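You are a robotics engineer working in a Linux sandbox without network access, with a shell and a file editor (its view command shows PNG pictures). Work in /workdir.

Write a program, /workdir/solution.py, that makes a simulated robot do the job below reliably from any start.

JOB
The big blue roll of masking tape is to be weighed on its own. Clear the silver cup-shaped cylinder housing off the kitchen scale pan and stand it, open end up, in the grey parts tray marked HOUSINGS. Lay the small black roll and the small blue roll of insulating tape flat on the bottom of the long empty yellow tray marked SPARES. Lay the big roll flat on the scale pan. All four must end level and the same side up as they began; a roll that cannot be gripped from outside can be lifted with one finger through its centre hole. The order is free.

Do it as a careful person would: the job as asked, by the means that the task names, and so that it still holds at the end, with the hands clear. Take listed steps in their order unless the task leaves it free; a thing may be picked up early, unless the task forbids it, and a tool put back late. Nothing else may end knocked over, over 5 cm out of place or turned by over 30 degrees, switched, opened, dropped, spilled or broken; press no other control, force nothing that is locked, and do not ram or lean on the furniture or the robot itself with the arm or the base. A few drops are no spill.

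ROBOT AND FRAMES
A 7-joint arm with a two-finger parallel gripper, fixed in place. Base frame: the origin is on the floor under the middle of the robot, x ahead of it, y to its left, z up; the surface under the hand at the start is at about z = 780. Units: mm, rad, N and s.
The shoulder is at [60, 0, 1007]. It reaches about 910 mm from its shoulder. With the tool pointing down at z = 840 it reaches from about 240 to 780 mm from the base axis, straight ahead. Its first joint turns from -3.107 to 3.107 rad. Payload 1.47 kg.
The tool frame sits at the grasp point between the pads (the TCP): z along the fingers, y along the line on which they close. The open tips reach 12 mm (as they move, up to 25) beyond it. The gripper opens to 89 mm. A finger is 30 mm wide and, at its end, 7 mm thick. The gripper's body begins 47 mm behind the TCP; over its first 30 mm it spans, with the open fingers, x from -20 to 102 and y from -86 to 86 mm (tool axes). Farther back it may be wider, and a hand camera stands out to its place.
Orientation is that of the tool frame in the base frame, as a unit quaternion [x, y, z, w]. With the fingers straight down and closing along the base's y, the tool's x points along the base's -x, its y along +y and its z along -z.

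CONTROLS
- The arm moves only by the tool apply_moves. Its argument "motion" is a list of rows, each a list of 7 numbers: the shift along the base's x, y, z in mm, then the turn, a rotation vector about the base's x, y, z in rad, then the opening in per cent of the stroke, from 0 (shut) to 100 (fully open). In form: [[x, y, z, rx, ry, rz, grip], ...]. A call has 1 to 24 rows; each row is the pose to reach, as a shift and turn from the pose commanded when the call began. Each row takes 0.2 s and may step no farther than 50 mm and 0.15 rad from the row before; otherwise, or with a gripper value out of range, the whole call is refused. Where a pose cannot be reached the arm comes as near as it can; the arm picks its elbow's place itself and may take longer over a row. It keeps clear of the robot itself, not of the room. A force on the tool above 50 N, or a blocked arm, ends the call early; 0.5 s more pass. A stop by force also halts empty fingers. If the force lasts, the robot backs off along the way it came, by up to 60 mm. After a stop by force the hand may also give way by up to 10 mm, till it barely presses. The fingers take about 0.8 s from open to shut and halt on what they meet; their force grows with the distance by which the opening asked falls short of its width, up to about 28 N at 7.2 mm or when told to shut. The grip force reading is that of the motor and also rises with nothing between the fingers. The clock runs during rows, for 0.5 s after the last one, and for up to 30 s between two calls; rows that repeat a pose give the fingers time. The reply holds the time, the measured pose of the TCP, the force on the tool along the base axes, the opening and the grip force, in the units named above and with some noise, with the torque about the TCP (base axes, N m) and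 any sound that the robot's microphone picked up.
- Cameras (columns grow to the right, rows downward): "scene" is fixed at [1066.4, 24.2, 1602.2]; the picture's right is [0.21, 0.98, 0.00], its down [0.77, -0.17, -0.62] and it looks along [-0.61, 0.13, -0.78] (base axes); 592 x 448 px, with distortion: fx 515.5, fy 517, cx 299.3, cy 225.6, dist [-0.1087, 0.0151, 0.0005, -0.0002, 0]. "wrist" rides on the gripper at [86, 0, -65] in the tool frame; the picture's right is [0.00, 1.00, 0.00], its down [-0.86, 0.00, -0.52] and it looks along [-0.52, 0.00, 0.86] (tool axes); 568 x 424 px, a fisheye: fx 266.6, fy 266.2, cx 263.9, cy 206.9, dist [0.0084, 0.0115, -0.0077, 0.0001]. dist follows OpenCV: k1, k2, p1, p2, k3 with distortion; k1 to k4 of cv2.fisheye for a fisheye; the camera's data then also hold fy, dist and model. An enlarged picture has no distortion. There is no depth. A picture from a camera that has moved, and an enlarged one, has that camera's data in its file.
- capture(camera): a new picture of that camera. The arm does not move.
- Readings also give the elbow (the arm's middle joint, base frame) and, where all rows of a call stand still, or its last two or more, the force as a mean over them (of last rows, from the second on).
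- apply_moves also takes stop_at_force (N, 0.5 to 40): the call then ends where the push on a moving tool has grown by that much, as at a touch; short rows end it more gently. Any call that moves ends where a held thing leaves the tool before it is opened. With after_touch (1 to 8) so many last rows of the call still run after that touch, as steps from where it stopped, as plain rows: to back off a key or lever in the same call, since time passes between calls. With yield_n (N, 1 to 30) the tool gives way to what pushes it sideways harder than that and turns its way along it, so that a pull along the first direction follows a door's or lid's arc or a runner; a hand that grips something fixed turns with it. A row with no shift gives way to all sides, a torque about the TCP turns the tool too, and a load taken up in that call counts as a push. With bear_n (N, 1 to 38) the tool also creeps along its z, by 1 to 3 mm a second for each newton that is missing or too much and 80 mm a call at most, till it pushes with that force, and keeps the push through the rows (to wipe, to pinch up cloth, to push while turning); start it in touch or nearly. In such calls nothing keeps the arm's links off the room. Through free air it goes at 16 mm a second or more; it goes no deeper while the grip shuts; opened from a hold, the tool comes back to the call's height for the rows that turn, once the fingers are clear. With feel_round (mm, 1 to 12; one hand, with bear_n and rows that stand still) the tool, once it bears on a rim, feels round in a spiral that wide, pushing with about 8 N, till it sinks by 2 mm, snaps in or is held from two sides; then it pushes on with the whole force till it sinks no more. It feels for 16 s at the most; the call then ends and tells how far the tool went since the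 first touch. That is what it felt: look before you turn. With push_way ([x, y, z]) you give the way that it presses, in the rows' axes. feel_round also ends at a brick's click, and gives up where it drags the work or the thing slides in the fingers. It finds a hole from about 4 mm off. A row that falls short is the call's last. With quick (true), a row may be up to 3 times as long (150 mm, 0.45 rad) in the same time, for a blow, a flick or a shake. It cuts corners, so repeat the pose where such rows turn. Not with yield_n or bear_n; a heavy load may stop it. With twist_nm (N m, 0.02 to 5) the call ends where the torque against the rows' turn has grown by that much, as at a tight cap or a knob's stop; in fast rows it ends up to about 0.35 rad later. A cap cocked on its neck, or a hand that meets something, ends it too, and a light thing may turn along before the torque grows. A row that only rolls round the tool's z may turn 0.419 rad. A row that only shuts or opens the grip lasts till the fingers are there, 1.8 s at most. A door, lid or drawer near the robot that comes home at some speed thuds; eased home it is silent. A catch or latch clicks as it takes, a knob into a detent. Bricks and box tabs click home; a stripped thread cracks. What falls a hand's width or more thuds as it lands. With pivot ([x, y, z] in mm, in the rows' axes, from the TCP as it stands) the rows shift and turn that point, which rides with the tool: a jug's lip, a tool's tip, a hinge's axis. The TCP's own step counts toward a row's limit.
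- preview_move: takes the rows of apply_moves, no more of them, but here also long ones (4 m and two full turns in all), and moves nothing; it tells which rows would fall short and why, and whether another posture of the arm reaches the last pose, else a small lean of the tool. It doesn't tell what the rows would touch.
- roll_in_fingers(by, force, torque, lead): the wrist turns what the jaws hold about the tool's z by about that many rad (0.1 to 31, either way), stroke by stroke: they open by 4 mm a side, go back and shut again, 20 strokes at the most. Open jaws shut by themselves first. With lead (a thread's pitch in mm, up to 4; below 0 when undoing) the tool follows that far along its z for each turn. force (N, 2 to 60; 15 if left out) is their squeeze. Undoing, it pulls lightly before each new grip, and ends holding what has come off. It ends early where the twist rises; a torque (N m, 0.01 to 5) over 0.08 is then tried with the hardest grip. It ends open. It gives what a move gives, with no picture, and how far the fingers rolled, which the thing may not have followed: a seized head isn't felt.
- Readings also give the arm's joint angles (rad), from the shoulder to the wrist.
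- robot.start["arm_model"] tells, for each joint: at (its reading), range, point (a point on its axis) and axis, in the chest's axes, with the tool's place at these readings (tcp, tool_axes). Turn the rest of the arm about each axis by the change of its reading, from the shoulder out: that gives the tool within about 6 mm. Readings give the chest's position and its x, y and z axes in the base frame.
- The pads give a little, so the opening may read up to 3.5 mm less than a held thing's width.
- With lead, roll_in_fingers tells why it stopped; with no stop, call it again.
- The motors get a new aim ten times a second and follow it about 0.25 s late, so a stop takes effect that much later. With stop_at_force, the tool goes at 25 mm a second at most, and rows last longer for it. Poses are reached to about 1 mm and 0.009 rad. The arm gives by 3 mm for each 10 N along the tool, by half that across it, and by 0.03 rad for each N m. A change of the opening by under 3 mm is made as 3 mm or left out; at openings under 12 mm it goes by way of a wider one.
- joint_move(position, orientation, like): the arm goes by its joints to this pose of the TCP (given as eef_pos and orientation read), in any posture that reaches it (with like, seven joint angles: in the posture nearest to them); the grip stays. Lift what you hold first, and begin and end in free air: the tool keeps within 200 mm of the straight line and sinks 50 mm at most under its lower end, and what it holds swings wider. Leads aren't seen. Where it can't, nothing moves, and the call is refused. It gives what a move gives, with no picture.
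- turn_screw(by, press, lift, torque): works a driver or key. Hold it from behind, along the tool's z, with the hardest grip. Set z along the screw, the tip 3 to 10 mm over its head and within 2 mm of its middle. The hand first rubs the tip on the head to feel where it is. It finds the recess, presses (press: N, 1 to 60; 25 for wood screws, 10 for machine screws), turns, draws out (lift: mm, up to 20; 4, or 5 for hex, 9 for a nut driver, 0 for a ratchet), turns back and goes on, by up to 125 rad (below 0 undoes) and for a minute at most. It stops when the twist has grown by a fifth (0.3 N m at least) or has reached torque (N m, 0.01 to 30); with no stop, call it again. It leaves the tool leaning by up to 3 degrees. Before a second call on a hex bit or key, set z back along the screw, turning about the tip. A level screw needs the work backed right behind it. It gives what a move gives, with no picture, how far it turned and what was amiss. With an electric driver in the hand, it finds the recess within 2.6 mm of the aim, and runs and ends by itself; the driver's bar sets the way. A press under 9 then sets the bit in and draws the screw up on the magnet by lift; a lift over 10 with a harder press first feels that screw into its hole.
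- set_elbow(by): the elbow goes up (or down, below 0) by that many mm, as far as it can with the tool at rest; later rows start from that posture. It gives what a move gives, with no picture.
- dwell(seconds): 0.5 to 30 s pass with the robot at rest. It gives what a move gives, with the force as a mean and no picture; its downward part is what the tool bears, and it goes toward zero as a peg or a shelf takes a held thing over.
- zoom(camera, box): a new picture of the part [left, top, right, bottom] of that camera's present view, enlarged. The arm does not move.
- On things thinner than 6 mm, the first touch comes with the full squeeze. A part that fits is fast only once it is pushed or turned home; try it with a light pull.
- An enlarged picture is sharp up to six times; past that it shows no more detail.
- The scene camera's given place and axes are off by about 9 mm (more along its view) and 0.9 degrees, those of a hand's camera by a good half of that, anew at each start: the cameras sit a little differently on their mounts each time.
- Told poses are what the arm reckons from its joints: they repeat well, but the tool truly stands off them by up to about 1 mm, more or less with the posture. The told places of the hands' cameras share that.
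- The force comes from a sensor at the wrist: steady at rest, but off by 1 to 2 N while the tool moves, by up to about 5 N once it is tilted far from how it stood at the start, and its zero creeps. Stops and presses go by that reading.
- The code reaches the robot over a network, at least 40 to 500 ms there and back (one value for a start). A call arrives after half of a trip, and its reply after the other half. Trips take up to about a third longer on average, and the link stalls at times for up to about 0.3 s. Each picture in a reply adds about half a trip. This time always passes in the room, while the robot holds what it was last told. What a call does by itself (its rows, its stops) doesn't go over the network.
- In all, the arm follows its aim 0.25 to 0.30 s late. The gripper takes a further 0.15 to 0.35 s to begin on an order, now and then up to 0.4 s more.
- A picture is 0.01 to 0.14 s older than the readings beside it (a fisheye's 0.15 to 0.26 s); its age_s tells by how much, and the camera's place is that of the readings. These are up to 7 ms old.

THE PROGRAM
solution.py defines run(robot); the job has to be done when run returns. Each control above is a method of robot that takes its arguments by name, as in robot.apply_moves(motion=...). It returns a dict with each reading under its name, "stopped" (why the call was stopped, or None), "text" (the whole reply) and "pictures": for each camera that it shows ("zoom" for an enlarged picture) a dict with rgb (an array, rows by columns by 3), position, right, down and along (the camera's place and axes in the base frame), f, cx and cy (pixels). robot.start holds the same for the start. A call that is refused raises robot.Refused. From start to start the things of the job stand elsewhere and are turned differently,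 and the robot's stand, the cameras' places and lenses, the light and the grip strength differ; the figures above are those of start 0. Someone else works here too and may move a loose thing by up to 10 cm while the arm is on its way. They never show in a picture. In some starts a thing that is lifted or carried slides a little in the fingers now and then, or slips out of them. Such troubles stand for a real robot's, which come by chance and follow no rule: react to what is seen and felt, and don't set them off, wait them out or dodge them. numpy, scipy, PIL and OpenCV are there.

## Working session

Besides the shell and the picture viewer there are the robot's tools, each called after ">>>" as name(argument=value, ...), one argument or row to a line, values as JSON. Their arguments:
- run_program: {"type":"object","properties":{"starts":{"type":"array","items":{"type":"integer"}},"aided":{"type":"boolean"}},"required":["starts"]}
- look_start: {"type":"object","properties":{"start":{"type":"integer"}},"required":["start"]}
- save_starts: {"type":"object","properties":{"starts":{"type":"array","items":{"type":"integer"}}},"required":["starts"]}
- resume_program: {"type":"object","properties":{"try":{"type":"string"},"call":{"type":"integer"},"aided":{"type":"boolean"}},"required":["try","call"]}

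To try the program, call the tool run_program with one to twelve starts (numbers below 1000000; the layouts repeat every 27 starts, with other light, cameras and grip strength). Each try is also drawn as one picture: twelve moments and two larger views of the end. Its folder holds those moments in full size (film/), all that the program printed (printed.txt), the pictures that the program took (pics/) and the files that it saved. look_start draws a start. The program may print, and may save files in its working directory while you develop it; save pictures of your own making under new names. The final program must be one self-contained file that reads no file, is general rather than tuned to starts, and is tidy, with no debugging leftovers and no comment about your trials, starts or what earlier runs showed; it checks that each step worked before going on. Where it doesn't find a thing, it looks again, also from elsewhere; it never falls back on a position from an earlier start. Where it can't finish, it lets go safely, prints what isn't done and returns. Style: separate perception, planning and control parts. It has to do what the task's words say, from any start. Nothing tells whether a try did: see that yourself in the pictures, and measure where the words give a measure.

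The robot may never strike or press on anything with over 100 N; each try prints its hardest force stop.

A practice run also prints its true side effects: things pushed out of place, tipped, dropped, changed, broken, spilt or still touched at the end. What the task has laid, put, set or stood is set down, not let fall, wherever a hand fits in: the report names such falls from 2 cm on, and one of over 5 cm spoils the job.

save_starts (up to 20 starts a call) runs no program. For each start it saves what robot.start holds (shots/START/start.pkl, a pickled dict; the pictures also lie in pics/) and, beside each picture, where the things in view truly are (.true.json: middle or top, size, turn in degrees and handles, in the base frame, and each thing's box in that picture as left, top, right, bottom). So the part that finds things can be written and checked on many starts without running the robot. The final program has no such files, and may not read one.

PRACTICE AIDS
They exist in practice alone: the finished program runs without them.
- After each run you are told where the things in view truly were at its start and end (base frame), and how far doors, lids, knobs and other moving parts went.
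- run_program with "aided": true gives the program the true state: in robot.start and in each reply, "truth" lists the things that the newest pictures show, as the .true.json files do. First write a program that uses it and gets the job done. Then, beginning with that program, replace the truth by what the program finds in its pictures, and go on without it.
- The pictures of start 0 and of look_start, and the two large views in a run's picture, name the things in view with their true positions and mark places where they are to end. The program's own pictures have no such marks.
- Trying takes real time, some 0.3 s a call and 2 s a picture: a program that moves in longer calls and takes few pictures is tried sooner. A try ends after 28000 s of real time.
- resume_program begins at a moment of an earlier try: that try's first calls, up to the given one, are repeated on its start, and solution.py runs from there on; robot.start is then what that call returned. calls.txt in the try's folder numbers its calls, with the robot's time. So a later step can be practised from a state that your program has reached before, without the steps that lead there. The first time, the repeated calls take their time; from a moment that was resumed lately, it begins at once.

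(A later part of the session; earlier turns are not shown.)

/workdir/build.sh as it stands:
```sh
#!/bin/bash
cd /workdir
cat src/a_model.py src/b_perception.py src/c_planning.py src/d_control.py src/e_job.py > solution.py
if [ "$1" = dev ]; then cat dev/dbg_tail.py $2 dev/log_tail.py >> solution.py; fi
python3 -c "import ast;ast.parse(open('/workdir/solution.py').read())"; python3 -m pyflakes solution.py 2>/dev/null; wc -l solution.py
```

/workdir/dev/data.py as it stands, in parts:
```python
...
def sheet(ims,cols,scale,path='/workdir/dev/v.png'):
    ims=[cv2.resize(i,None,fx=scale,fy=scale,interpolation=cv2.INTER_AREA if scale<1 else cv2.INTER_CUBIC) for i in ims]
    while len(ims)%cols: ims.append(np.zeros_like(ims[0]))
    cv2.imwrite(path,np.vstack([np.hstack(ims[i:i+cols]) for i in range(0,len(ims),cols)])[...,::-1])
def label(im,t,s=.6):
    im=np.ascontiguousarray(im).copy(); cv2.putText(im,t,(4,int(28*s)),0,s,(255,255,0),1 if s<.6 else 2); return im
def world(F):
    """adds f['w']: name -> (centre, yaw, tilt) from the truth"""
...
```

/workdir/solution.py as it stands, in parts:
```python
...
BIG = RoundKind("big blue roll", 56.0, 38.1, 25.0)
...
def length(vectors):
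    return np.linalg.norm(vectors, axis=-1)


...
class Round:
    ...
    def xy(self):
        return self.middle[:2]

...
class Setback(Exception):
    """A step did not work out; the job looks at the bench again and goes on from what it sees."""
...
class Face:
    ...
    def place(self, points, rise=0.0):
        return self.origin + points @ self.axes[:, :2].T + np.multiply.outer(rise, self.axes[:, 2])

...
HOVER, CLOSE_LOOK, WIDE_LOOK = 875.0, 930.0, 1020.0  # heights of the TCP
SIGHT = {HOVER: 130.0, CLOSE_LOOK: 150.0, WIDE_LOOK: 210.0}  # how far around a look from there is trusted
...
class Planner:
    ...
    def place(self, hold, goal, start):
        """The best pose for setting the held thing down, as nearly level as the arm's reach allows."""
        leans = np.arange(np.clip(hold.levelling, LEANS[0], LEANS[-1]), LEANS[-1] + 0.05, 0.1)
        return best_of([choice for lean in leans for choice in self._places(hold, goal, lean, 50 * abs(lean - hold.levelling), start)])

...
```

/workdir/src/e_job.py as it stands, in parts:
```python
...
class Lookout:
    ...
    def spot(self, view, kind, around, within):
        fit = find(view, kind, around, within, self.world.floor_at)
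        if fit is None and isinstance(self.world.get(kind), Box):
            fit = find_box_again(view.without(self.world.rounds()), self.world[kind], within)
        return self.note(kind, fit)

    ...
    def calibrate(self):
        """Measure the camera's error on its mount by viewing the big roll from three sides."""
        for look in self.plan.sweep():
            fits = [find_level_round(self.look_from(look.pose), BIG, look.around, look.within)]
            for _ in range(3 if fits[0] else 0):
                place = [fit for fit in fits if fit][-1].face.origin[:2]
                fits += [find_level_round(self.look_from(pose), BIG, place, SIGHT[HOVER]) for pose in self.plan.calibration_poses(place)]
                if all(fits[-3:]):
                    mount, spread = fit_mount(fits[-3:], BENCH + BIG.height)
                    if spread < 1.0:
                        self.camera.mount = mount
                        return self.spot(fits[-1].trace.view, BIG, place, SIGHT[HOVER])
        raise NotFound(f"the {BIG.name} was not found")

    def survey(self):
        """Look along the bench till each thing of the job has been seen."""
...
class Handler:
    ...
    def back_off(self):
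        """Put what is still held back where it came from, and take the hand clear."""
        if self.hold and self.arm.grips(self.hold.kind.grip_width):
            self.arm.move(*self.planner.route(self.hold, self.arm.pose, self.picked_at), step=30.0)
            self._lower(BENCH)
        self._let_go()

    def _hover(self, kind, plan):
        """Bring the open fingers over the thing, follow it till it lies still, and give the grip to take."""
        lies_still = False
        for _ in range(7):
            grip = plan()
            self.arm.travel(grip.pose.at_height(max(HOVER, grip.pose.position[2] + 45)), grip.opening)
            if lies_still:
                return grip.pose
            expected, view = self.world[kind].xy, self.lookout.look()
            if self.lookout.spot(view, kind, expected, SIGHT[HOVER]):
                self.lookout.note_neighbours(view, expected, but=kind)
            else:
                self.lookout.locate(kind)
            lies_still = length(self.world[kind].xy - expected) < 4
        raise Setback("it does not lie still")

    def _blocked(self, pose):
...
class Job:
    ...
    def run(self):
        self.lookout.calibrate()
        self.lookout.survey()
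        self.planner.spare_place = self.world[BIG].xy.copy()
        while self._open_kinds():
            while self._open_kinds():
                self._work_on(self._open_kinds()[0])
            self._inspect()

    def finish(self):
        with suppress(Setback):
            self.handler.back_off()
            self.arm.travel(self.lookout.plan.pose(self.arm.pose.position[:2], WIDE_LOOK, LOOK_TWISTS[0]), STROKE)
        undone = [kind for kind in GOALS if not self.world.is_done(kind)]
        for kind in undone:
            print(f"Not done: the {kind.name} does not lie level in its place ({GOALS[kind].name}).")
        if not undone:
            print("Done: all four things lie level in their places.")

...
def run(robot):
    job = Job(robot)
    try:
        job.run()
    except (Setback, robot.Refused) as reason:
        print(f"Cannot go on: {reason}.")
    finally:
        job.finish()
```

```bash
cd /workdir && python3 - <<'E'
from dev.ed import sub
p='src/e_job.py'
sub(p,'''        """Bring the open fingers over the thing, follow it till it lies still, and give the grip to take."""
        lies_still = False
''','''        """Bring the open fingers over the thing, planning anew if a look from there shows it elsewhere; gives the grip."""
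        confirmed = False
''')
sub(p,'''            if lies_still:
''','''            if confirmed:
''')
sub(p,'''            lies_still = length(self.world[kind].xy - expected) < 4
        raise Setback("it does not lie still")
''','''            confirmed = length(self.world[kind].xy - expected) < 4
        raise Setback("the looks do not agree on where it is")
''')
sub(p,'''        """Measure the camera's error on its mount by viewing the big roll from three sides."""
''','''        """Measure the camera's error on its mount by viewing the big roll from three sides; gives the roll's place."""
''')
sub(p,'''                        return self.spot(fits[-1].trace.view, BIG, place, SIGHT[HOVER])
''','''                        self.spot(fits[-1].trace.view, BIG, place, SIGHT[HOVER])
                        return place
''')
sub(p,'''        self.lookout.calibrate()
        self.lookout.survey()
        self.planner.spare_place = self.world[BIG].xy.copy()
''','''        self.planner.spare_place = self.lookout.calibrate()
        self.lookout.survey()
''')
sub(p,'''        with suppress(Setback):
            self.handler.back_off()
''','''        with suppress(Setback, self.arm.robot.Refused):
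            self.handler.back_off()
''')
sub(p,'''    except (Setback, robot.Refused) as reason:
        print(f"Cannot go on: {reason}.")
    finally:
        job.finish()
''','''    except Exception as reason:  # whatever ends the work, the hand still has to let go safely
        print(f"Cannot go on: {reason!r}.")
    job.finish()
''')
E
bash build.sh && grep -n -i "truth\|start [0-9]\|debug\|open(\|pickle\|trial\|earlier\|TODO" solution.py; awk 'length>140' solution.py | wc -l; grep -n "#" solution.py | cut -c1-150; cp solution.py bak/solution_v3.py
```

```text
1424 solution.py
0
17:# ======================================================================================= model
22:PAD_HALF = 15.5  # half a finger's width
58:PAN_MIDDLE, PAN_HALF = np.array([18.0, 0.0]), np.array([70.0, 73.0])  # in the scale's axes
60:FREE_BEHIND_SCALE = 295.0  # from its middle
61:STEEP = 0.75  # a thing that is tilted more than this has toppled
212:    back = 765.0  # tall equipment may stand beyond this x
243:# ================================================================================== perception
247:FAINT_SLOPE, CLEAR_SLOPE = 1.5, 7.0  # grey levels a pixel
608:LEAST_SCALE_QUALITY = 0.36  # its outline is faint, and things on the pan hide its marks
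743:# ==================================================================================== planning
747:HOVER, CLOSE_LOOK, WIDE_LOOK = 875.0, 930.0, 1020.0  # heights of the TCP
748:SIGHT = {HOVER: 130.0, CLOSE_LOOK: 150.0, WIDE_LOOK: 210.0}  # how far around a look from there is trusted
751:ARM_STRETCH, WRIST, CAMERA_REACH = 642.0, 247.0, 118.0  # the last two from the TCP
753:BERTH, WIDE_BERTH = 22.0, 70.0  # the wide one is for the big roll, which stands highest and is passed without a new look
754:AMPLE = 10.0  # more clearance than this is of no use
755:TIP_GAP = 2.5  # between the finger tips and a gripped thing's underside
756:RELEASE = 9.0  # how much wider the fingers open to let go
871:        self.spare_place = None  # free bench on which the big roll can wait
979:# ===================================================================================== control
986:    EASY_POSTURE = (0.0, 0.0, 1.9, 0.0, 1.25, -1.57)  # from the second joint on
1090:# ========================================================================================= job
1281:            # A loss is felt late, so the thing lies some way back along the route.
1357:    TRIES = 7  # for each thing
1422:    except Exception as reason:  # whatever ends the work, the hand still has to let go safely
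```

>>> run_program(
  starts=[270001,270003,270005,270007,270009,270011,270013,270015,270017,270019,270021,270023],
)

```text
start 270001: the program ran to its end; ended at 250 s after 158 calls; force stops 0; side effects: none; picture: runs/019_start270001/film.png
truly, at the start (base frame, mm): cylinder housing middle [441.0, 192.0, 810.0], turned 35.0 degrees; housings tray top [665.0, 115.0, 783.0], turned -90.0 degrees; insulating tape middle [468.0, 265.0, 807.0], turned -90.0 degrees; spares tray top [432.0, -203.0, 783.0], turned 173.0 degrees; insulating tape middle [470.0, 450.0, 789.0], turned -90.0 degrees; masking tape middle [470.0, 450.0, 792.0], turned -90.0 degrees; kitchen scale pan top [488.0, 230.0, 798.0], turned -90.0 degrees; piston middle [642.0, 1.0, 794.0], turned -90.0 degrees; piston middle [642.0, -35.0, 794.0], turned -90.0 degrees; piston middle [642.0, -71.0, 794.0], turned -90.0 degrees; cylinder housing middle [642.0, 68.0, 796.0], turned -16.0 degrees; parts tray middle [662.0, -35.0, 788.0], turned -90.0 degrees; piston middle [682.0, 1.0, 794.0], turned -90.0 degrees; piston middle [682.0, -35.0, 794.0], turned -90.0 degrees; coil spring middle [644.0, -131.0, 792.0], turned -90.0 degrees; coil spring middle [682.0, -139.0, 792.0], turned -50.0 degrees
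truly, at the end (base frame, mm): cylinder housing middle [663.0, 136.0, 796.0], turned 67.0 degrees; housings tray top [665.0, 115.0, 783.0], turned -90.0 degrees; insulating tape middle [387.0, -197.0, 793.0], turned -101.0 degrees; spares tray top [432.0, -203.0, 783.0], turned 173.0 degrees; insulating tape middle [476.0, -207.0, 793.0], turned -100.0 degrees; masking tape middle [487.0, 231.0, 810.0], turned -153.0 degrees; kitchen scale pan top [488.0, 230.0, 798.0], turned -90.0 degrees; kitchen scale middle [470.0, 230.0, 789.0], turned -90.0 degrees; kitchen scale tare button middle [384.0, 175.0, 799.0], slid to -0.0 (shut 0.0, open 2.0); cylinder housing middle [642.0, 68.0, 796.0], turned -16.0 degrees; parts tray middle [665.0, 115.0, 791.0], turned -90.0 degrees; plug-in relay middle [702.0, 244.0, 789.0], turned -70.0 degrees; plug-in relay middle [721.0, 206.0, 789.0], turned -105.0 degrees; piston middle [642.0, 1.0, 794.0], turned -90.0 degrees; test ram middle [805.0, 115.0, 933.0], slid to 0.0 (shut 0.0, open 98.0); two-pole terminal block middle [680.0, 347.0, 787.0], turned -65.0 degrees
truly, parts that move: kitchen scale tare button slides from 0 (shut) to 2 (open) mm: -0 at the start, -0 to -0 on the way, -0 at the end; test ram slides from 0 (shut) to 98 (open) mm: 0 at the start, 0 to 0 on the way, 0 at the end; relay test button slides from 0 (shut) to 4 (open) mm: -0 at the start, -0 to -0 on the way, -0 at the end; cap feed button slides from 0 (shut) to 4 (open) mm: -0 at the start, -0 to -0 on the way, -0 at the end
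The silver housing: it slipped out of the fingers.
Done: all four things lie level in their places.

start 270003: the program ran to its end; ended at 234 s after 145 calls; force stops 0; side effects: none; picture: runs/019_start270003/film.png
truly, at the start (base frame, mm): cylinder housing middle [633.0, 233.0, 810.0], turned 94.0 degrees; housings tray top [782.0, 116.0, 783.0], turned -166.0 degrees; insulating tape middle [568.0, 265.0, 807.0], turned -90.0 degrees; spares tray top [561.0, -67.0, 783.0], turned 84.0 degrees; insulating tape middle [570.0, 450.0, 789.0], turned -90.0 degrees; masking tape middle [570.0, 450.0, 792.0], turned -90.0 degrees; kitchen scale pan top [588.0, 230.0, 798.0], turned -90.0 degrees; kitchen scale tare button middle [484.0, 175.0, 799.0], slid to -0.0 (shut 0.0, open 2.0); parts tray middle [561.0, -67.0, 792.0], turned 84.0 degrees; kitchen scale middle [570.0, 230.0, 789.0], turned -90.0 degrees; cylinder housing middle [731.0, 127.0, 796.0], turned -92.0 degrees; piston middle [742.0, 1.0, 794.0], turned -90.0 degrees; piston middle [742.0, -35.0, 794.0], turned -90.0 degrees; piston middle [742.0, -71.0, 794.0], turned -90.0 degrees; parts tray middle [762.0, -35.0, 788.0], turned -90.0 degrees; piston middle [782.0, 1.0, 794.0], turned -90.0 degrees
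truly, at the end (base frame, mm): cylinder housing middle [784.0, 112.0, 796.0], turned 122.0 degrees; housings tray top [782.0, 116.0, 783.0], turned -166.0 degrees; insulating tape middle [565.0, -23.0, 793.0], turned -72.0 degrees; spares tray top [561.0, -67.0, 783.0], turned 84.0 degrees; insulating tape middle [557.0, -110.0, 793.0], turned -133.0 degrees; masking tape middle [588.0, 230.0, 810.0], turned -166.0 degrees; kitchen scale pan top [588.0, 230.0, 798.0], turned -90.0 degrees; kitchen scale middle [570.0, 230.0, 789.0], turned -90.0 degrees; kitchen scale tare button middle [484.0, 175.0, 799.0], slid to -0.0 (shut 0.0, open 2.0); cylinder housing middle [731.0, 127.0, 796.0], turned -92.0 degrees; parts tray middle [782.0, 116.0, 791.0], turned -166.0 degrees; plug-in relay middle [802.0, 244.0, 789.0], turned -70.0 degrees; plug-in relay middle [821.0, 206.0, 789.0], turned -105.0 degrees; piston middle [742.0, 1.0, 794.0], turned -90.0 degrees; test ram middle [905.0, 115.0, 933.0], slid to 0.0 (shut 0.0, open 98.0); two-pole terminal block middle [780.0, 347.0, 787.0], turned -65.0 degrees
truly, parts that move: kitchen scale tare button slides from 0 (shut) to 2 (open) mm: -0 at the start, -0 to -0 on the way, -0 at the end; test ram slides from 0 (shut) to 98 (open) mm: 0 at the start, 0 to 0 on the way, 0 at the end; relay test button slides from 0 (shut) to 4 (open) mm: -0 at the start, -0 to -0 on the way, -0 at the end
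Done: all four things lie level in their places.

start 270005: the program ran to its end; ended at 253 s after 138 calls; force stops 0; side effects: none; picture: runs/019_start270005/film.png
truly, at the start (base frame, mm): cylinder housing middle [477.0, 173.0, 810.0], turned 172.0 degrees; housings tray top [715.0, 115.0, 783.0], turned -90.0 degrees; insulating tape middle [518.0, 265.0, 807.0], turned -90.0 degrees; spares tray top [522.0, -101.0, 783.0], turned 167.0 degrees; insulating tape middle [520.0, 450.0, 789.0], turned -90.0 degrees; masking tape middle [520.0, 450.0, 792.0], turned -90.0 degrees; kitchen scale pan top [538.0, 230.0, 798.0], turned -90.0 degrees; kitchen scale tare button middle [434.0, 175.0, 799.0], slid to -0.0 (shut 0.0, open 2.0); kitchen scale middle [520.0, 230.0, 789.0], turned -90.0 degrees
truly, at the end (base frame, mm): cylinder housing middle [716.0, 138.0, 796.0], turned -124.0 degrees; housings tray top [715.0, 115.0, 783.0], turned -90.0 degrees; insulating tape middle [479.0, -91.0, 793.0], turned -122.0 degrees; spares tray top [522.0, -101.0, 783.0], turned 167.0 degrees; insulating tape middle [565.0, -110.0, 793.0], turned -47.0 degrees; masking tape middle [539.0, 231.0, 810.0], turned -168.0 degrees; kitchen scale pan top [538.0, 230.0, 798.0], turned -90.0 degrees; kitchen scale middle [520.0, 230.0, 789.0], turned -90.0 degrees; kitchen scale tare button middle [434.0, 175.0, 799.0], slid to -0.0 (shut 0.0, open 2.0); cylinder housing middle [692.0, 68.0, 796.0], turned -16.0 degrees; parts tray middle [715.0, 115.0, 791.0], turned -90.0 degrees; plug-in relay middle [752.0, 244.0, 789.0], turned -70.0 degrees; plug-in relay middle [771.0, 206.0, 789.0], turned -105.0 degrees; piston middle [692.0, 1.0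, 794.0], turned -90.0 degrees; test ram middle [855.0, 115.0, 933.0], slid to 0.0 (shut 0.0, open 98.0); two-pole terminal block middle [730.0, 347.0, 787.0], turned -65.0 degrees
truly, parts that move: kitchen scale tare button slides from 0 (shut) to 2 (open) mm: -0 at the start, -0 to -0 on the way, -0 at the end; test ram slides from 0 (shut) to 98 (open) mm: 0 at the start, 0 to 0 on the way, 0 at the end; cap feed button slides from 0 (shut) to 4 (open) mm: -0 at the start, -0 to -0 on the way, -0 at the end; relay test button slides from 0 (shut) to 4 (open) mm: -0 at the start, -0 to -0 on the way, -0 at the end
Done: all four things lie level in their places.

start 270007: the program ran to its end; ended at 279 s after 139 calls; force stops 0; side effects: none; picture: runs/019_start270007/film.png
truly, at the start (base frame, mm): cylinder housing middle [596.0, 241.0, 810.0], turned -158.0 degrees; housings tray top [715.0, 115.0, 783.0], turned -90.0 degrees; insulating tape middle [518.0, 265.0, 807.0], turned -90.0 degrees; spares tray top [496.0, -204.0, 783.0], turned -148.0 degrees; insulating tape middle [520.0, 450.0, 789.0], turned -90.0 degrees; masking tape middle [520.0, 450.0, 792.0], turned -90.0 degrees; kitchen scale pan top [538.0, 230.0, 798.0], turned -90.0 degrees; kitchen scale tare button middle [434.0, 175.0, 799.0], slid to -0.0 (shut 0.0, open 2.0); kitchen scale middle [520.0, 230.0, 789.0], turned -90.0 degrees; capacitor middle [692.0, 402.0, 796.0], turned -87.0 degrees
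truly, at the end (base frame, mm): cylinder housing middle [715.0, 140.0, 796.0], turned -127.0 degrees; housings tray top [715.0, 115.0, 783.0], turned -90.0 degrees; insulating tape middle [533.0, -182.0, 793.0], turned -176.0 degrees; spares tray top [496.0, -204.0, 783.0], turned -148.0 degrees; insulating tape middle [459.0, -227.0, 793.0], turned -66.0 degrees; masking tape middle [538.0, 230.0, 810.0], turned 179.0 degrees; kitchen scale pan top [538.0, 230.0, 798.0], turned -90.0 degrees; kitchen scale middle [520.0, 230.0, 789.0], turned -90.0 degrees; kitchen scale tare button middle [434.0, 175.0, 799.0], slid to -0.0 (shut 0.0, open 2.0); cylinder housing middle [692.0, 68.0, 796.0], turned -16.0 degrees; parts tray middle [715.0, 115.0, 791.0], turned -90.0 degrees; plug-in relay middle [752.0, 244.0, 789.0], turned -70.0 degrees; plug-in relay middle [771.0, 206.0, 789.0], turned -105.0 degrees; piston middle [692.0, 1.0, 794.0], turned -90.0 degrees; test ram middle [855.0, 115.0, 933.0], slid to 0.0 (shut 0.0, open 98.0); two-pole terminal block middle [730.0, 347.0, 787.0], turned -65.0 degrees
truly, parts that move: kitchen scale tare button slides from 0 (shut) to 2 (open) mm: -0 at the start, -0 to -0 on the way, -0 at the end; test ram slides from 0 (shut) to 98 (open) mm: 0 at the start, 0 to 0 on the way, 0 at the end; cap feed button slides from 0 (shut) to 4 (open) mm: -0 at the start, -0 to -0 on the way, -0 at the end; relay test button slides from 0 (shut) to 4 (open) mm: -0 at the start, -0 to -0 on the way, -0 at the end
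Done: all four things lie level in their places.

start 270009: the program ran to its end; ended at 211 s after 136 calls; force stops 0; side effects: none; picture: runs/019_start270009/film.png
truly, at the start (base frame, mm): cylinder housing middle [532.0, 174.0, 810.0], turned -20.0 degrees; housings tray top [665.0, 115.0, 783.0], turned -90.0 degrees; insulating tape middle [468.0, 265.0, 807.0], turned -90.0 degrees; spares tray top [489.0, -209.0, 783.0], turned 19.0 degrees; insulating tape middle [470.0, 450.0, 789.0], turned -90.0 degrees; masking tape middle [470.0, 450.0, 792.0], turned -90.0 degrees; kitchen scale pan top [488.0, 230.0, 798.0], turned -90.0 degrees; kitchen scale tare button middle [384.0, 175.0, 799.0], slid to -0.0 (shut 0.0, open 2.0); kitchen scale middle [470.0, 230.0, 789.0], turned -90.0 degrees; capacitor middle [642.0, 402.0, 796.0], turned -87.0 degrees; relay middle [642.0, 477.0, 791.0], turned -87.0 degrees
truly, at the end (base frame, mm): cylinder housing middle [667.0, 137.0, 796.0], turned 21.0 degrees; housings tray top [665.0, 115.0, 783.0], turned -90.0 degrees; insulating tape middle [530.0, -194.0, 793.0], turned -79.0 degrees; spares tray top [489.0, -209.0, 783.0], turned 19.0 degrees; insulating tape middle [448.0, -222.0, 793.0], turned -78.0 degrees; masking tape middle [488.0, 231.0, 810.0], turned 166.0 degrees; kitchen scale pan top [488.0, 230.0, 798.0], turned -90.0 degrees; kitchen scale middle [470.0, 230.0, 789.0], turned -90.0 degrees; kitchen scale tare button middle [384.0, 175.0, 799.0], slid to -0.0 (shut 0.0, open 2.0); cylinder housing middle [642.0, 68.0, 796.0], turned -16.0 degrees; parts tray middle [665.0, 115.0, 791.0], turned -90.0 degrees; plug-in relay middle [702.0, 244.0, 789.0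], turned -70.0 degrees; plug-in relay middle [721.0, 206.0, 789.0], turned -105.0 degrees; piston middle [642.0, 1.0, 794.0], turned -90.0 degrees; test ram middle [805.0, 115.0, 933.0], slid to 0.0 (shut 0.0, open 98.0); two-pole terminal block middle [680.0, 347.0, 787.0], turned -65.0 degrees
truly, parts that move: kitchen scale tare button slides from 0 (shut) to 2 (open) mm: -0 at the start, -0 to -0 on the way, -0 at the end; test ram slides from 0 (shut) to 98 (open) mm: 0 at the start, 0 to 0 on the way, 0 at the end; relay test button slides from 0 (shut) to 4 (open) mm: -0 at the start, -0 to -0 on the way, -0 at the end; cap feed button slides from 0 (shut) to 4 (open) mm: -0 at the start, -0 to -0 on the way, -0 at the end
Done: all four things lie level in their places.

start 270011: the program ran to its end; ended at 210 s after 138 calls; force stops 0; side effects: none; picture: runs/019_start270011/film.png
truly, at the start (base frame, mm): cylinder housing middle [637.0, 281.0, 810.0], turned 89.0 degrees; housings tray top [765.0, 115.0, 783.0], turned -90.0 degrees; insulating tape middle [568.0, 265.0, 807.0], turned -90.0 degrees; spares tray top [539.0, -98.0, 783.0], turned 146.0 degrees; insulating tape middle [570.0, 450.0, 789.0], turned -90.0 degrees; masking tape middle [570.0, 450.0, 792.0], turned -90.0 degrees; kitchen scale pan top [588.0, 230.0, 798.0], turned -90.0 degrees; kitchen scale tare button middle [484.0, 175.0, 799.0], slid to -0.0 (shut 0.0, open 2.0); kitchen scale middle [570.0, 230.0, 789.0], turned -90.0 degrees; parts tray middle [539.0, -98.0, 792.0], turned 146.0 degrees
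truly, at the end (base frame, mm): cylinder housing middle [760.0, 134.0, 796.0], turned -147.0 degrees; housings tray top [765.0, 115.0, 783.0], turned -90.0 degrees; insulating tape middle [502.0, -72.0, 793.0], turned -64.0 degrees; spares tray top [539.0, -98.0, 783.0], turned 146.0 degrees; insulating tape middle [575.0, -122.0, 793.0], turned -64.0 degrees; masking tape middle [587.0, 231.0, 810.0], turned -179.0 degrees; kitchen scale pan top [588.0, 230.0, 798.0], turned -90.0 degrees; kitchen scale middle [570.0, 230.0, 789.0], turned -90.0 degrees; kitchen scale tare button middle [484.0, 175.0, 799.0], slid to -0.0 (shut 0.0, open 2.0); cylinder housing middle [742.0, 68.0, 796.0], turned -16.0 degrees; parts tray middle [765.0, 115.0, 791.0], turned -90.0 degrees; plug-in relay middle [802.0, 244.0, 789.0], turned -70.0 degrees; plug-in relay middle [821.0, 206.0, 789.0], turned -105.0 degrees; piston middle [742.0, 1.0, 794.0], turned -90.0 degrees; test ram middle [905.0, 115.0, 933.0], slid to 0.0 (shut 0.0, open 98.0); two-pole terminal block middle [780.0, 347.0, 787.0], turned -65.0 degrees
truly, parts that move: kitchen scale tare button slides from 0 (shut) to 2 (open) mm: -0 at the start, -0 to -0 on the way, -0 at the end; test ram slides from 0 (shut) to 98 (open) mm: 0 at the start, 0 to 0 on the way, 0 at the end; relay test button slides from 0 (shut) to 4 (open) mm: -0 at the start, -0 to -0 on the way, -0 at the end
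Done: all four things lie level in their places.

start 270013: the program ran to its end; ended at 303 s after 177 calls; force stops 0; side effects: none; picture: runs/019_start270013/film.png
truly, at the start (base frame, mm): cylinder housing middle [593.0, 155.0, 810.0], turned -116.0 degrees; housings tray top [715.0, 65.0, 783.0], turned -90.0 degrees; insulating tape middle [518.0, 215.0, 807.0], turned -90.0 degrees; spares tray top [502.0, -259.0, 783.0], turned 52.0 degrees; insulating tape middle [520.0, 400.0, 789.0], turned -90.0 degrees; masking tape middle [520.0, 400.0, 792.0], turned -90.0 degrees; kitchen scale pan top [538.0, 180.0, 798.0], turned -90.0 degrees; kitchen scale tare button middle [434.0, 125.0, 799.0], slid to -0.0 (shut 0.0, open 2.0); kitchen scale middle [520.0, 180.0, 789.0], turned -90.0 degrees
truly, at the end (base frame, mm): cylinder housing middle [713.0, 91.0, 796.0], turned -72.0 degrees; housings tray top [715.0, 65.0, 783.0], turned -90.0 degrees; insulating tape middle [529.0, -223.0, 793.0], turned 0.0 degrees; spares tray top [502.0, -259.0, 783.0], turned 52.0 degrees; insulating tape middle [476.0, -294.0, 793.0], turned -146.0 degrees; masking tape middle [538.0, 180.0, 810.0], turned -170.0 degrees; kitchen scale pan top [538.0, 180.0, 798.0], turned -90.0 degrees; kitchen scale middle [520.0, 180.0, 789.0], turned -90.0 degrees; kitchen scale tare button middle [434.0, 125.0, 799.0], slid to -0.0 (shut 0.0, open 2.0); cylinder housing middle [692.0, 18.0, 796.0], turned -16.0 degrees; parts tray middle [715.0, 65.0, 791.0], turned -90.0 degrees; plug-in relay middle [752.0, 194.0, 789.0], turned -70.0 degrees; plug-in relay middle [771.0, 156.0, 789.0], turned -105.0 degrees; piston middle [692.0, -49.0, 794.0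], turned -90.0 degrees; test ram middle [855.0, 65.0, 933.0], slid to 0.0 (shut 0.0, open 98.0); two-pole terminal block middle [730.0, 297.0, 787.0], turned -65.0 degrees
truly, parts that move: kitchen scale tare button slides from 0 (shut) to 2 (open) mm: -0 at the start, -0 to -0 on the way, -0 at the end; test ram slides from 0 (shut) to 98 (open) mm: 0 at the start, 0 to 0 on the way, 0 at the end; cap feed button slides from 0 (shut) to 4 (open) mm: -0 at the start, -0 to -0 on the way, -0 at the end; relay test button slides from 0 (shut) to 4 (open) mm: -0 at the start, -0 to -0 on the way, -0 at the end
The small black roll: it slipped out of the fingers.
The small black roll: it slipped out of the fingers.
Done: all four things lie level in their places.

start 270015: the program ran to its end; ended at 215 s after 136 calls; force stops 0; side effects: none; picture: runs/019_start270015/film.png
truly, at the start (base frame, mm): cylinder housing middle [606.0, 258.0, 810.0], turned -62.0 degrees; housings tray top [715.0, 115.0, 783.0], turned -90.0 degrees; insulating tape middle [518.0, 265.0, 807.0], turned -90.0 degrees; spares tray top [514.0, -142.0, 783.0], turned 120.0 degrees; insulating tape middle [520.0, 450.0, 789.0], turned -90.0 degrees; masking tape middle [520.0, 450.0, 792.0], turned -90.0 degrees; kitchen scale pan top [538.0, 230.0, 798.0], turned -90.0 degrees; kitchen scale tare button middle [434.0, 175.0, 799.0], slid to -0.0 (shut 0.0, open 2.0); kitchen scale middle [520.0, 230.0, 789.0], turned -90.0 degrees
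truly, at the end (base frame, mm): cylinder housing middle [717.0, 137.0, 796.0], turned 69.0 degrees; housings tray top [715.0, 115.0, 783.0], turned -90.0 degrees; insulating tape middle [493.0, -104.0, 793.0], turned -83.0 degrees; spares tray top [514.0, -142.0, 783.0], turned 120.0 degrees; insulating tape middle [537.0, -179.0, 793.0], turned -97.0 degrees; masking tape middle [538.0, 231.0, 810.0], turned -174.0 degrees; kitchen scale pan top [538.0, 230.0, 798.0], turned -90.0 degrees; kitchen scale middle [520.0, 230.0, 789.0], turned -90.0 degrees; kitchen scale tare button middle [434.0, 175.0, 799.0], slid to -0.0 (shut 0.0, open 2.0); cylinder housing middle [692.0, 68.0, 796.0], turned -16.0 degrees; parts tray middle [715.0, 115.0, 791.0], turned -90.0 degrees; plug-in relay middle [752.0, 244.0, 789.0], turned -70.0 degrees; plug-in relay middle [771.0, 206.0, 789.0], turned -105.0 degrees; piston middle [692.0, 1.0, 794.0], turned -90.0 degrees; test ram middle [855.0, 115.0, 933.0], slid to 0.0 (shut 0.0, open 98.0); two-pole terminal block middle [730.0, 347.0, 787.0], turned -65.0 degrees
truly, parts that move: kitchen scale tare button slides from 0 (shut) to 2 (open) mm: -0 at the start, -0 to -0 on the way, -0 at the end; test ram slides from 0 (shut) to 98 (open) mm: 0 at the start, 0 to 0 on the way, 0 at the end; cap feed button slides from 0 (shut) to 4 (open) mm: -0 at the start, -0 to -0 on the way, -0 at the end; relay test button slides from 0 (shut) to 4 (open) mm: -0 at the start, -0 to -0 on the way, -0 at the end
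Done: all four things lie level in their places.

start 270017: the program ran to its end; ended at 233 s after 130 calls; force stops 0; side effects: none; picture: runs/019_start270017/film.png
truly, at the start (base frame, mm): cylinder housing middle [600.0, 243.0, 810.0], turned -90.0 degrees; housings tray top [715.0, 165.0, 783.0], turned -90.0 degrees; insulating tape middle [518.0, 315.0, 807.0], turned -90.0 degrees; spares tray top [469.0, 34.0, 783.0], turned 16.0 degrees; insulating tape middle [520.0, 500.0, 789.0], turned -90.0 degrees; masking tape middle [520.0, 500.0, 792.0], turned -90.0 degrees; kitchen scale pan top [538.0, 280.0, 798.0], turned -90.0 degrees; kitchen scale tare button middle [434.0, 225.0, 799.0], slid to -0.0 (shut 0.0, open 2.0); kitchen scale middle [520.0, 280.0, 789.0], turned -90.0 degrees
truly, at the end (base frame, mm): cylinder housing middle [712.0, 184.0, 796.0], turned -90.0 degrees; housings tray top [715.0, 165.0, 783.0], turned -90.0 degrees; insulating tape middle [512.0, 47.0, 793.0], turned -114.0 degrees; spares tray top [469.0, 34.0, 783.0], turned 16.0 degrees; insulating tape middle [427.0, 23.0, 793.0], turned -109.0 degrees; masking tape middle [539.0, 281.0, 810.0], turned -180.0 degrees; kitchen scale pan top [538.0, 280.0, 798.0], turned -90.0 degrees; kitchen scale middle [520.0, 280.0, 789.0], turned -90.0 degrees; kitchen scale tare button middle [434.0, 225.0, 799.0], slid to -0.0 (shut 0.0, open 2.0); cylinder housing middle [692.0, 118.0, 796.0], turned -16.0 degrees; parts tray middle [715.0, 165.0, 791.0], turned -90.0 degrees; plug-in relay middle [752.0, 295.0, 789.0], turned -70.0 degrees; parts tray middle [469.0, 34.0, 792.0], turned 16.0 degrees; plug-in relay middle [771.0, 256.0, 789.0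], turned -105.0 degrees; test ram middle [855.0, 165.0, 933.0], slid to 0.0 (shut 0.0, open 98.0); piston middle [692.0, 51.0, 794.0], turned -90.0 degrees
truly, parts that move: kitchen scale tare button slides from 0 (shut) to 2 (open) mm: -0 at the start, -0 to -0 on the way, -0 at the end; test ram slides from 0 (shut) to 98 (open) mm: 0 at the start, 0 to 0 on the way, 0 at the end; relay test button slides from 0 (shut) to 4 (open) mm: -0 at the start, -0 to -0 on the way, -0 at the end
Done: all four things lie level in their places.

start 270019: the program ran to its end; ended at 222 s after 137 calls; force stops 0; side effects: none; picture: runs/019_start270019/film.png
truly, at the start (base frame, mm): cylinder housing middle [474.0, 116.0, 810.0], turned -39.0 degrees; housings tray top [715.0, 65.0, 783.0], turned -90.0 degrees; insulating tape middle [518.0, 215.0, 807.0], turned -90.0 degrees; spares tray top [507.0, -182.0, 783.0], turned 45.0 degrees; insulating tape middle [520.0, 400.0, 789.0], turned -90.0 degrees; masking tape middle [520.0, 400.0, 792.0], turned -90.0 degrees; kitchen scale pan top [538.0, 180.0, 798.0], turned -90.0 degrees; kitchen scale tare button middle [434.0, 125.0, 799.0], slid to -0.0 (shut 0.0, open 2.0); kitchen scale middle [520.0, 180.0, 789.0], turned -90.0 degrees; parts tray middle [507.0, -182.0, 792.0], turned 45.0 degrees; cylinder housing middle [692.0, 18.0, 796.0], turned -16.0 degrees; piston middle [692.0, -49.0, 794.0], turned -90.0 degrees; piston middle [692.0, -85.0, 794.0], turned -90.0 degrees; piston middle [692.0, -121.0, 794.0], turned -90.0 degrees; parts tray middle [715.0, 65.0, 791.0], turned -90.0 degrees; parts tray middle [712.0, -85.0, 788.0], turned -90.0 degrees
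truly, at the end (base frame, mm): cylinder housing middle [714.0, 87.0, 796.0], turned -39.0 degrees; housings tray top [715.0, 65.0, 783.0], turned -90.0 degrees; insulating tape middle [538.0, -151.0, 793.0], turned -158.0 degrees; spares tray top [507.0, -182.0, 783.0], turned 45.0 degrees; insulating tape middle [476.0, -213.0, 793.0], turned -57.0 degrees; masking tape middle [537.0, 180.0, 810.0], turned -164.0 degrees; kitchen scale pan top [538.0, 180.0, 798.0], turned -90.0 degrees; kitchen scale middle [520.0, 180.0, 789.0], turned -90.0 degrees; kitchen scale tare button middle [434.0, 125.0, 799.0], slid to -0.0 (shut 0.0, open 2.0); cylinder housing middle [692.0, 18.0, 796.0], turned -16.0 degrees; parts tray middle [715.0, 65.0, 791.0], turned -90.0 degrees; plug-in relay middle [752.0, 194.0, 789.0], turned -70.0 degrees; plug-in relay middle [771.0, 156.0, 789.0], turned -105.0 degrees; piston middle [692.0, -49.0, 794.0], turned -90.0 degrees; test ram middle [855.0, 65.0, 933.0], slid to 0.0 (shut 0.0, open 98.0); two-pole terminal block middle [730.0, 297.0, 787.0], turned -65.0 degrees
truly, parts that move: kitchen scale tare button slides from 0 (shut) to 2 (open) mm: -0 at the start, -0 to -0 on the way, -0 at the end; relay test button slides from 0 (shut) to 4 (open) mm: -0 at the start, -0 to -0 on the way, -0 at the end; test ram slides from 0 (shut) to 98 (open) mm: 0 at the start, 0 to 0 on the way, 0 at the end; cap feed button slides from 0 (shut) to 4 (open) mm: -0 at the start, -0 to -0 on the way, -0 at the end
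Done: all four things lie level in their places.

start 270021: the program ran to its end; ended at 275 s after 188 calls; force stops 0; side effects: none; picture: runs/019_start270021/film.png
truly, at the start (base frame, mm): cylinder housing middle [556.0, 261.0, 810.0], turned 46.0 degrees; housings tray top [665.0, 115.0, 783.0], turned -90.0 degrees; insulating tape middle [468.0, 265.0, 807.0], turned -90.0 degrees; spares tray top [420.0, -53.0, 783.0], turned -52.0 degrees; insulating tape middle [470.0, 450.0, 789.0], turned -90.0 degrees; masking tape middle [470.0, 450.0, 792.0], turned -90.0 degrees; kitchen scale pan top [488.0, 230.0, 798.0], turned -90.0 degrees; parts tray middle [420.0, -53.0, 792.0], turned -52.0 degrees; coil spring middle [644.0, -180.0, 792.0], turned -70.0 degrees; coil spring middle [644.0, -131.0, 792.0], turned -90.0 degrees; hose offcut middle [646.0, -262.0, 787.0], turned -80.0 degrees; piston middle [642.0, -71.0, 794.0], turned -90.0 degrees; parts tray middle [664.0, -165.0, 788.0], turned -90.0 degrees; coil spring middle [682.0, -188.0, 792.0], turned -30.0 degrees; coil spring middle [682.0, -139.0, 792.0], turned -50.0 degrees; piston middle [642.0, -35.0, 794.0], turned -90.0 degrees
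truly, at the end (base frame, mm): cylinder housing middle [664.0, 141.0, 796.0], turned 127.0 degrees; housings tray top [665.0, 115.0, 783.0], turned -90.0 degrees; insulating tape middle [448.0, -87.0, 793.0], turned -124.0 degrees; spares tray top [420.0, -53.0, 783.0], turned -52.0 degrees; insulating tape middle [394.0, -18.0, 793.0], turned -91.0 degrees; masking tape middle [487.0, 230.0, 810.0], turned 175.0 degrees; kitchen scale pan top [488.0, 230.0, 798.0], turned -90.0 degrees; kitchen scale middle [470.0, 230.0, 789.0], turned -90.0 degrees; kitchen scale tare button middle [384.0, 175.0, 799.0], slid to -0.0 (shut 0.0, open 2.0); cylinder housing middle [642.0, 68.0, 796.0], turned -16.0 degrees; parts tray middle [665.0, 115.0, 791.0], turned -90.0 degrees; plug-in relay middle [702.0, 244.0, 789.0], turned -70.0 degrees; plug-in relay middle [721.0, 206.0, 789.0], turned -105.0 degrees; piston middle [642.0, 1.0, 794.0], turned -90.0 degrees; test ram middle [805.0, 115.0, 933.0], slid to 0.0 (shut 0.0, open 98.0); two-pole terminal block middle [680.0, 347.0, 787.0], turned -65.0 degrees
truly, parts that move: kitchen scale tare button slides from 0 (shut) to 2 (open) mm: -0 at the start, -0 to -0 on the way, -0 at the end; test ram slides from 0 (shut) to 98 (open) mm: 0 at the start, 0 to 0 on the way, 0 at the end; relay test button slides from 0 (shut) to 4 (open) mm: -0 at the start, -0 to -0 on the way, -0 at the end; cap feed button slides from 0 (shut) to 4 (open) mm: -0 at the start, -0 to -0 on the way, -0 at the end
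The small blue roll: it slipped out of the fingers.
The small blue roll: it slipped out of the fingers.
Done: all four things lie level in their places.

start 270023: the program ran to its end; ended at 267 s after 155 calls; force stops 0; side effects: none; picture: runs/019_start270023/film.png
truly, at the start (base frame, mm): cylinder housing middle [643.0, 229.0, 810.0], turned -172.0 degrees; housings tray top [765.0, 165.0, 783.0], turned -90.0 degrees; insulating tape middle [568.0, 315.0, 807.0], turned -90.0 degrees; spares tray top [532.0, 15.0, 783.0], turned 109.0 degrees; insulating tape middle [570.0, 500.0, 789.0], turned -90.0 degrees; masking tape middle [570.0, 500.0, 792.0], turned -90.0 degrees; kitchen scale pan top [588.0, 280.0, 798.0], turned -90.0 degrees; parts tray middle [532.0, 15.0, 792.0], turned 109.0 degrees; kitchen scale tare button middle [484.0, 225.0, 799.0], slid to -0.0 (shut 0.0, open 2.0); piston middle [742.0, 51.0, 794.0], turned -90.0 degrees; piston middle [742.0, 15.0, 794.0], turned -90.0 degrees; cylinder housing middle [742.0, 118.0, 796.0], turned -16.0 degrees; kitchen scale middle [570.0, 280.0, 789.0], turned -90.0 degrees; piston middle [742.0, -21.0, 794.0], turned -90.0 degrees; parts tray middle [762.0, 15.0, 788.0], turned -90.0 degrees; coil spring middle [744.0, -81.0, 792.0], turned -90.0 degrees
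truly, at the end (base frame, mm): cylinder housing middle [762.0, 185.0, 796.0], turned 170.0 degrees; housings tray top [765.0, 165.0, 783.0], turned -90.0 degrees; insulating tape middle [518.0, 55.0, 793.0], turned 160.0 degrees; spares tray top [532.0, 15.0, 783.0], turned 109.0 degrees; insulating tape middle [547.0, -25.0, 793.0], turned -179.0 degrees; masking tape middle [588.0, 280.0, 810.0], turned -174.0 degrees; kitchen scale pan top [588.0, 280.0, 798.0], turned -90.0 degrees; kitchen scale middle [570.0, 280.0, 789.0], turned -90.0 degrees; kitchen scale tare button middle [484.0, 225.0, 799.0], slid to -0.0 (shut 0.0, open 2.0); cylinder housing middle [742.0, 118.0, 796.0], turned -16.0 degrees; parts tray middle [765.0, 165.0, 791.0], turned -90.0 degrees; plug-in relay middle [802.0, 294.0, 789.0], turned -70.0 degrees; plug-in relay middle [821.0, 256.0, 789.0], turned -105.0 degrees; parts tray middle [532.0, 15.0, 792.0], turned 109.0 degrees; piston middle [742.0, 51.0, 794.0], turned -90.0 degrees; test ram middle [905.0, 165.0, 933.0], slid to 0.0 (shut 0.0, open 98.0)
truly, parts that move: kitchen scale tare button slides from 0 (shut) to 2 (open) mm: -0 at the start, -0 to -0 on the way, -0 at the end; test ram slides from 0 (shut) to 98 (open) mm: 0 at the start, 0 to 0 on the way, 0 at the end; relay test button slides from 0 (shut) to 4 (open) mm: -0 at the start, -0 to -0 on the way, -0 at the end; cap feed button slides from 0 (shut) to 4 (open) mm: -0 at the start, -0 to -0 on the way, -0 at the end
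The silver housing: it slipped out of the fingers.
Done: all four things lie level in their places.
```

```bash
cd /workdir && ls runs/019_start270001 runs/019_start270001/film | head -30; sed -n 40,44p runs/019_start270001/calls.txt | cut -c1-220; cd dev && python3 - <<'E'
from data import *
ims=[]
for d in sorted(glob.glob('/workdir/runs/019_*')):
    for i,f in enumerate(sorted(glob.glob(d+'/pics/*_wrist.png'))[-3:]):
        im=cv2.imread(f)[0:270,110:420,::-1]
        ims.append(label(im,d[-6:],.6) if i==0 else im)
sheet(ims,9,.55)
E
```

```text
runs/019_start270001:
calls.txt
film
film.png
pics
printed.txt
solution.py

runs/019_start270001/film:
00_0s.png
01_19s.png
02_40s.png
03_58s.png
04_77s.png
05_94s.png
06_106s.png
07_128s.png
08_154s.png
09_186s.png
10_224s.png
11_250s.png
40 68.0 s apply_moves
41 69.1 s dwell
42 69.2 s capture
43 70.0 s apply_moves
44 71.0 s apply_moves
```

View /workdir/dev/v.png

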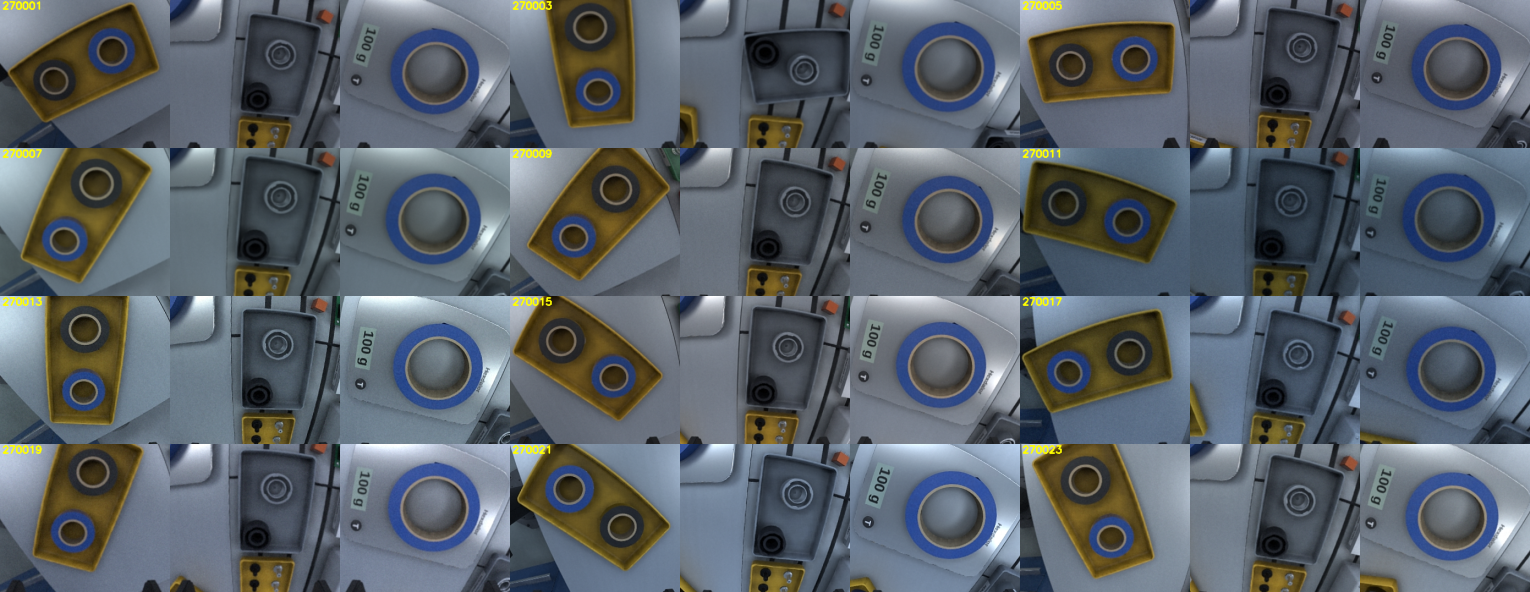

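```bash
cd /workdir && cmp solution.py runs/019_start270023/solution.py && echo same && grep -c "slipped" runs/019_*/printed.txt | grep -v ":0"
```

```text
same
runs/019_start270001/printed.txt:1
runs/019_start270013/printed.txt:2
runs/019_start270021/printed.txt:2
runs/019_start270023/printed.txt:1
```

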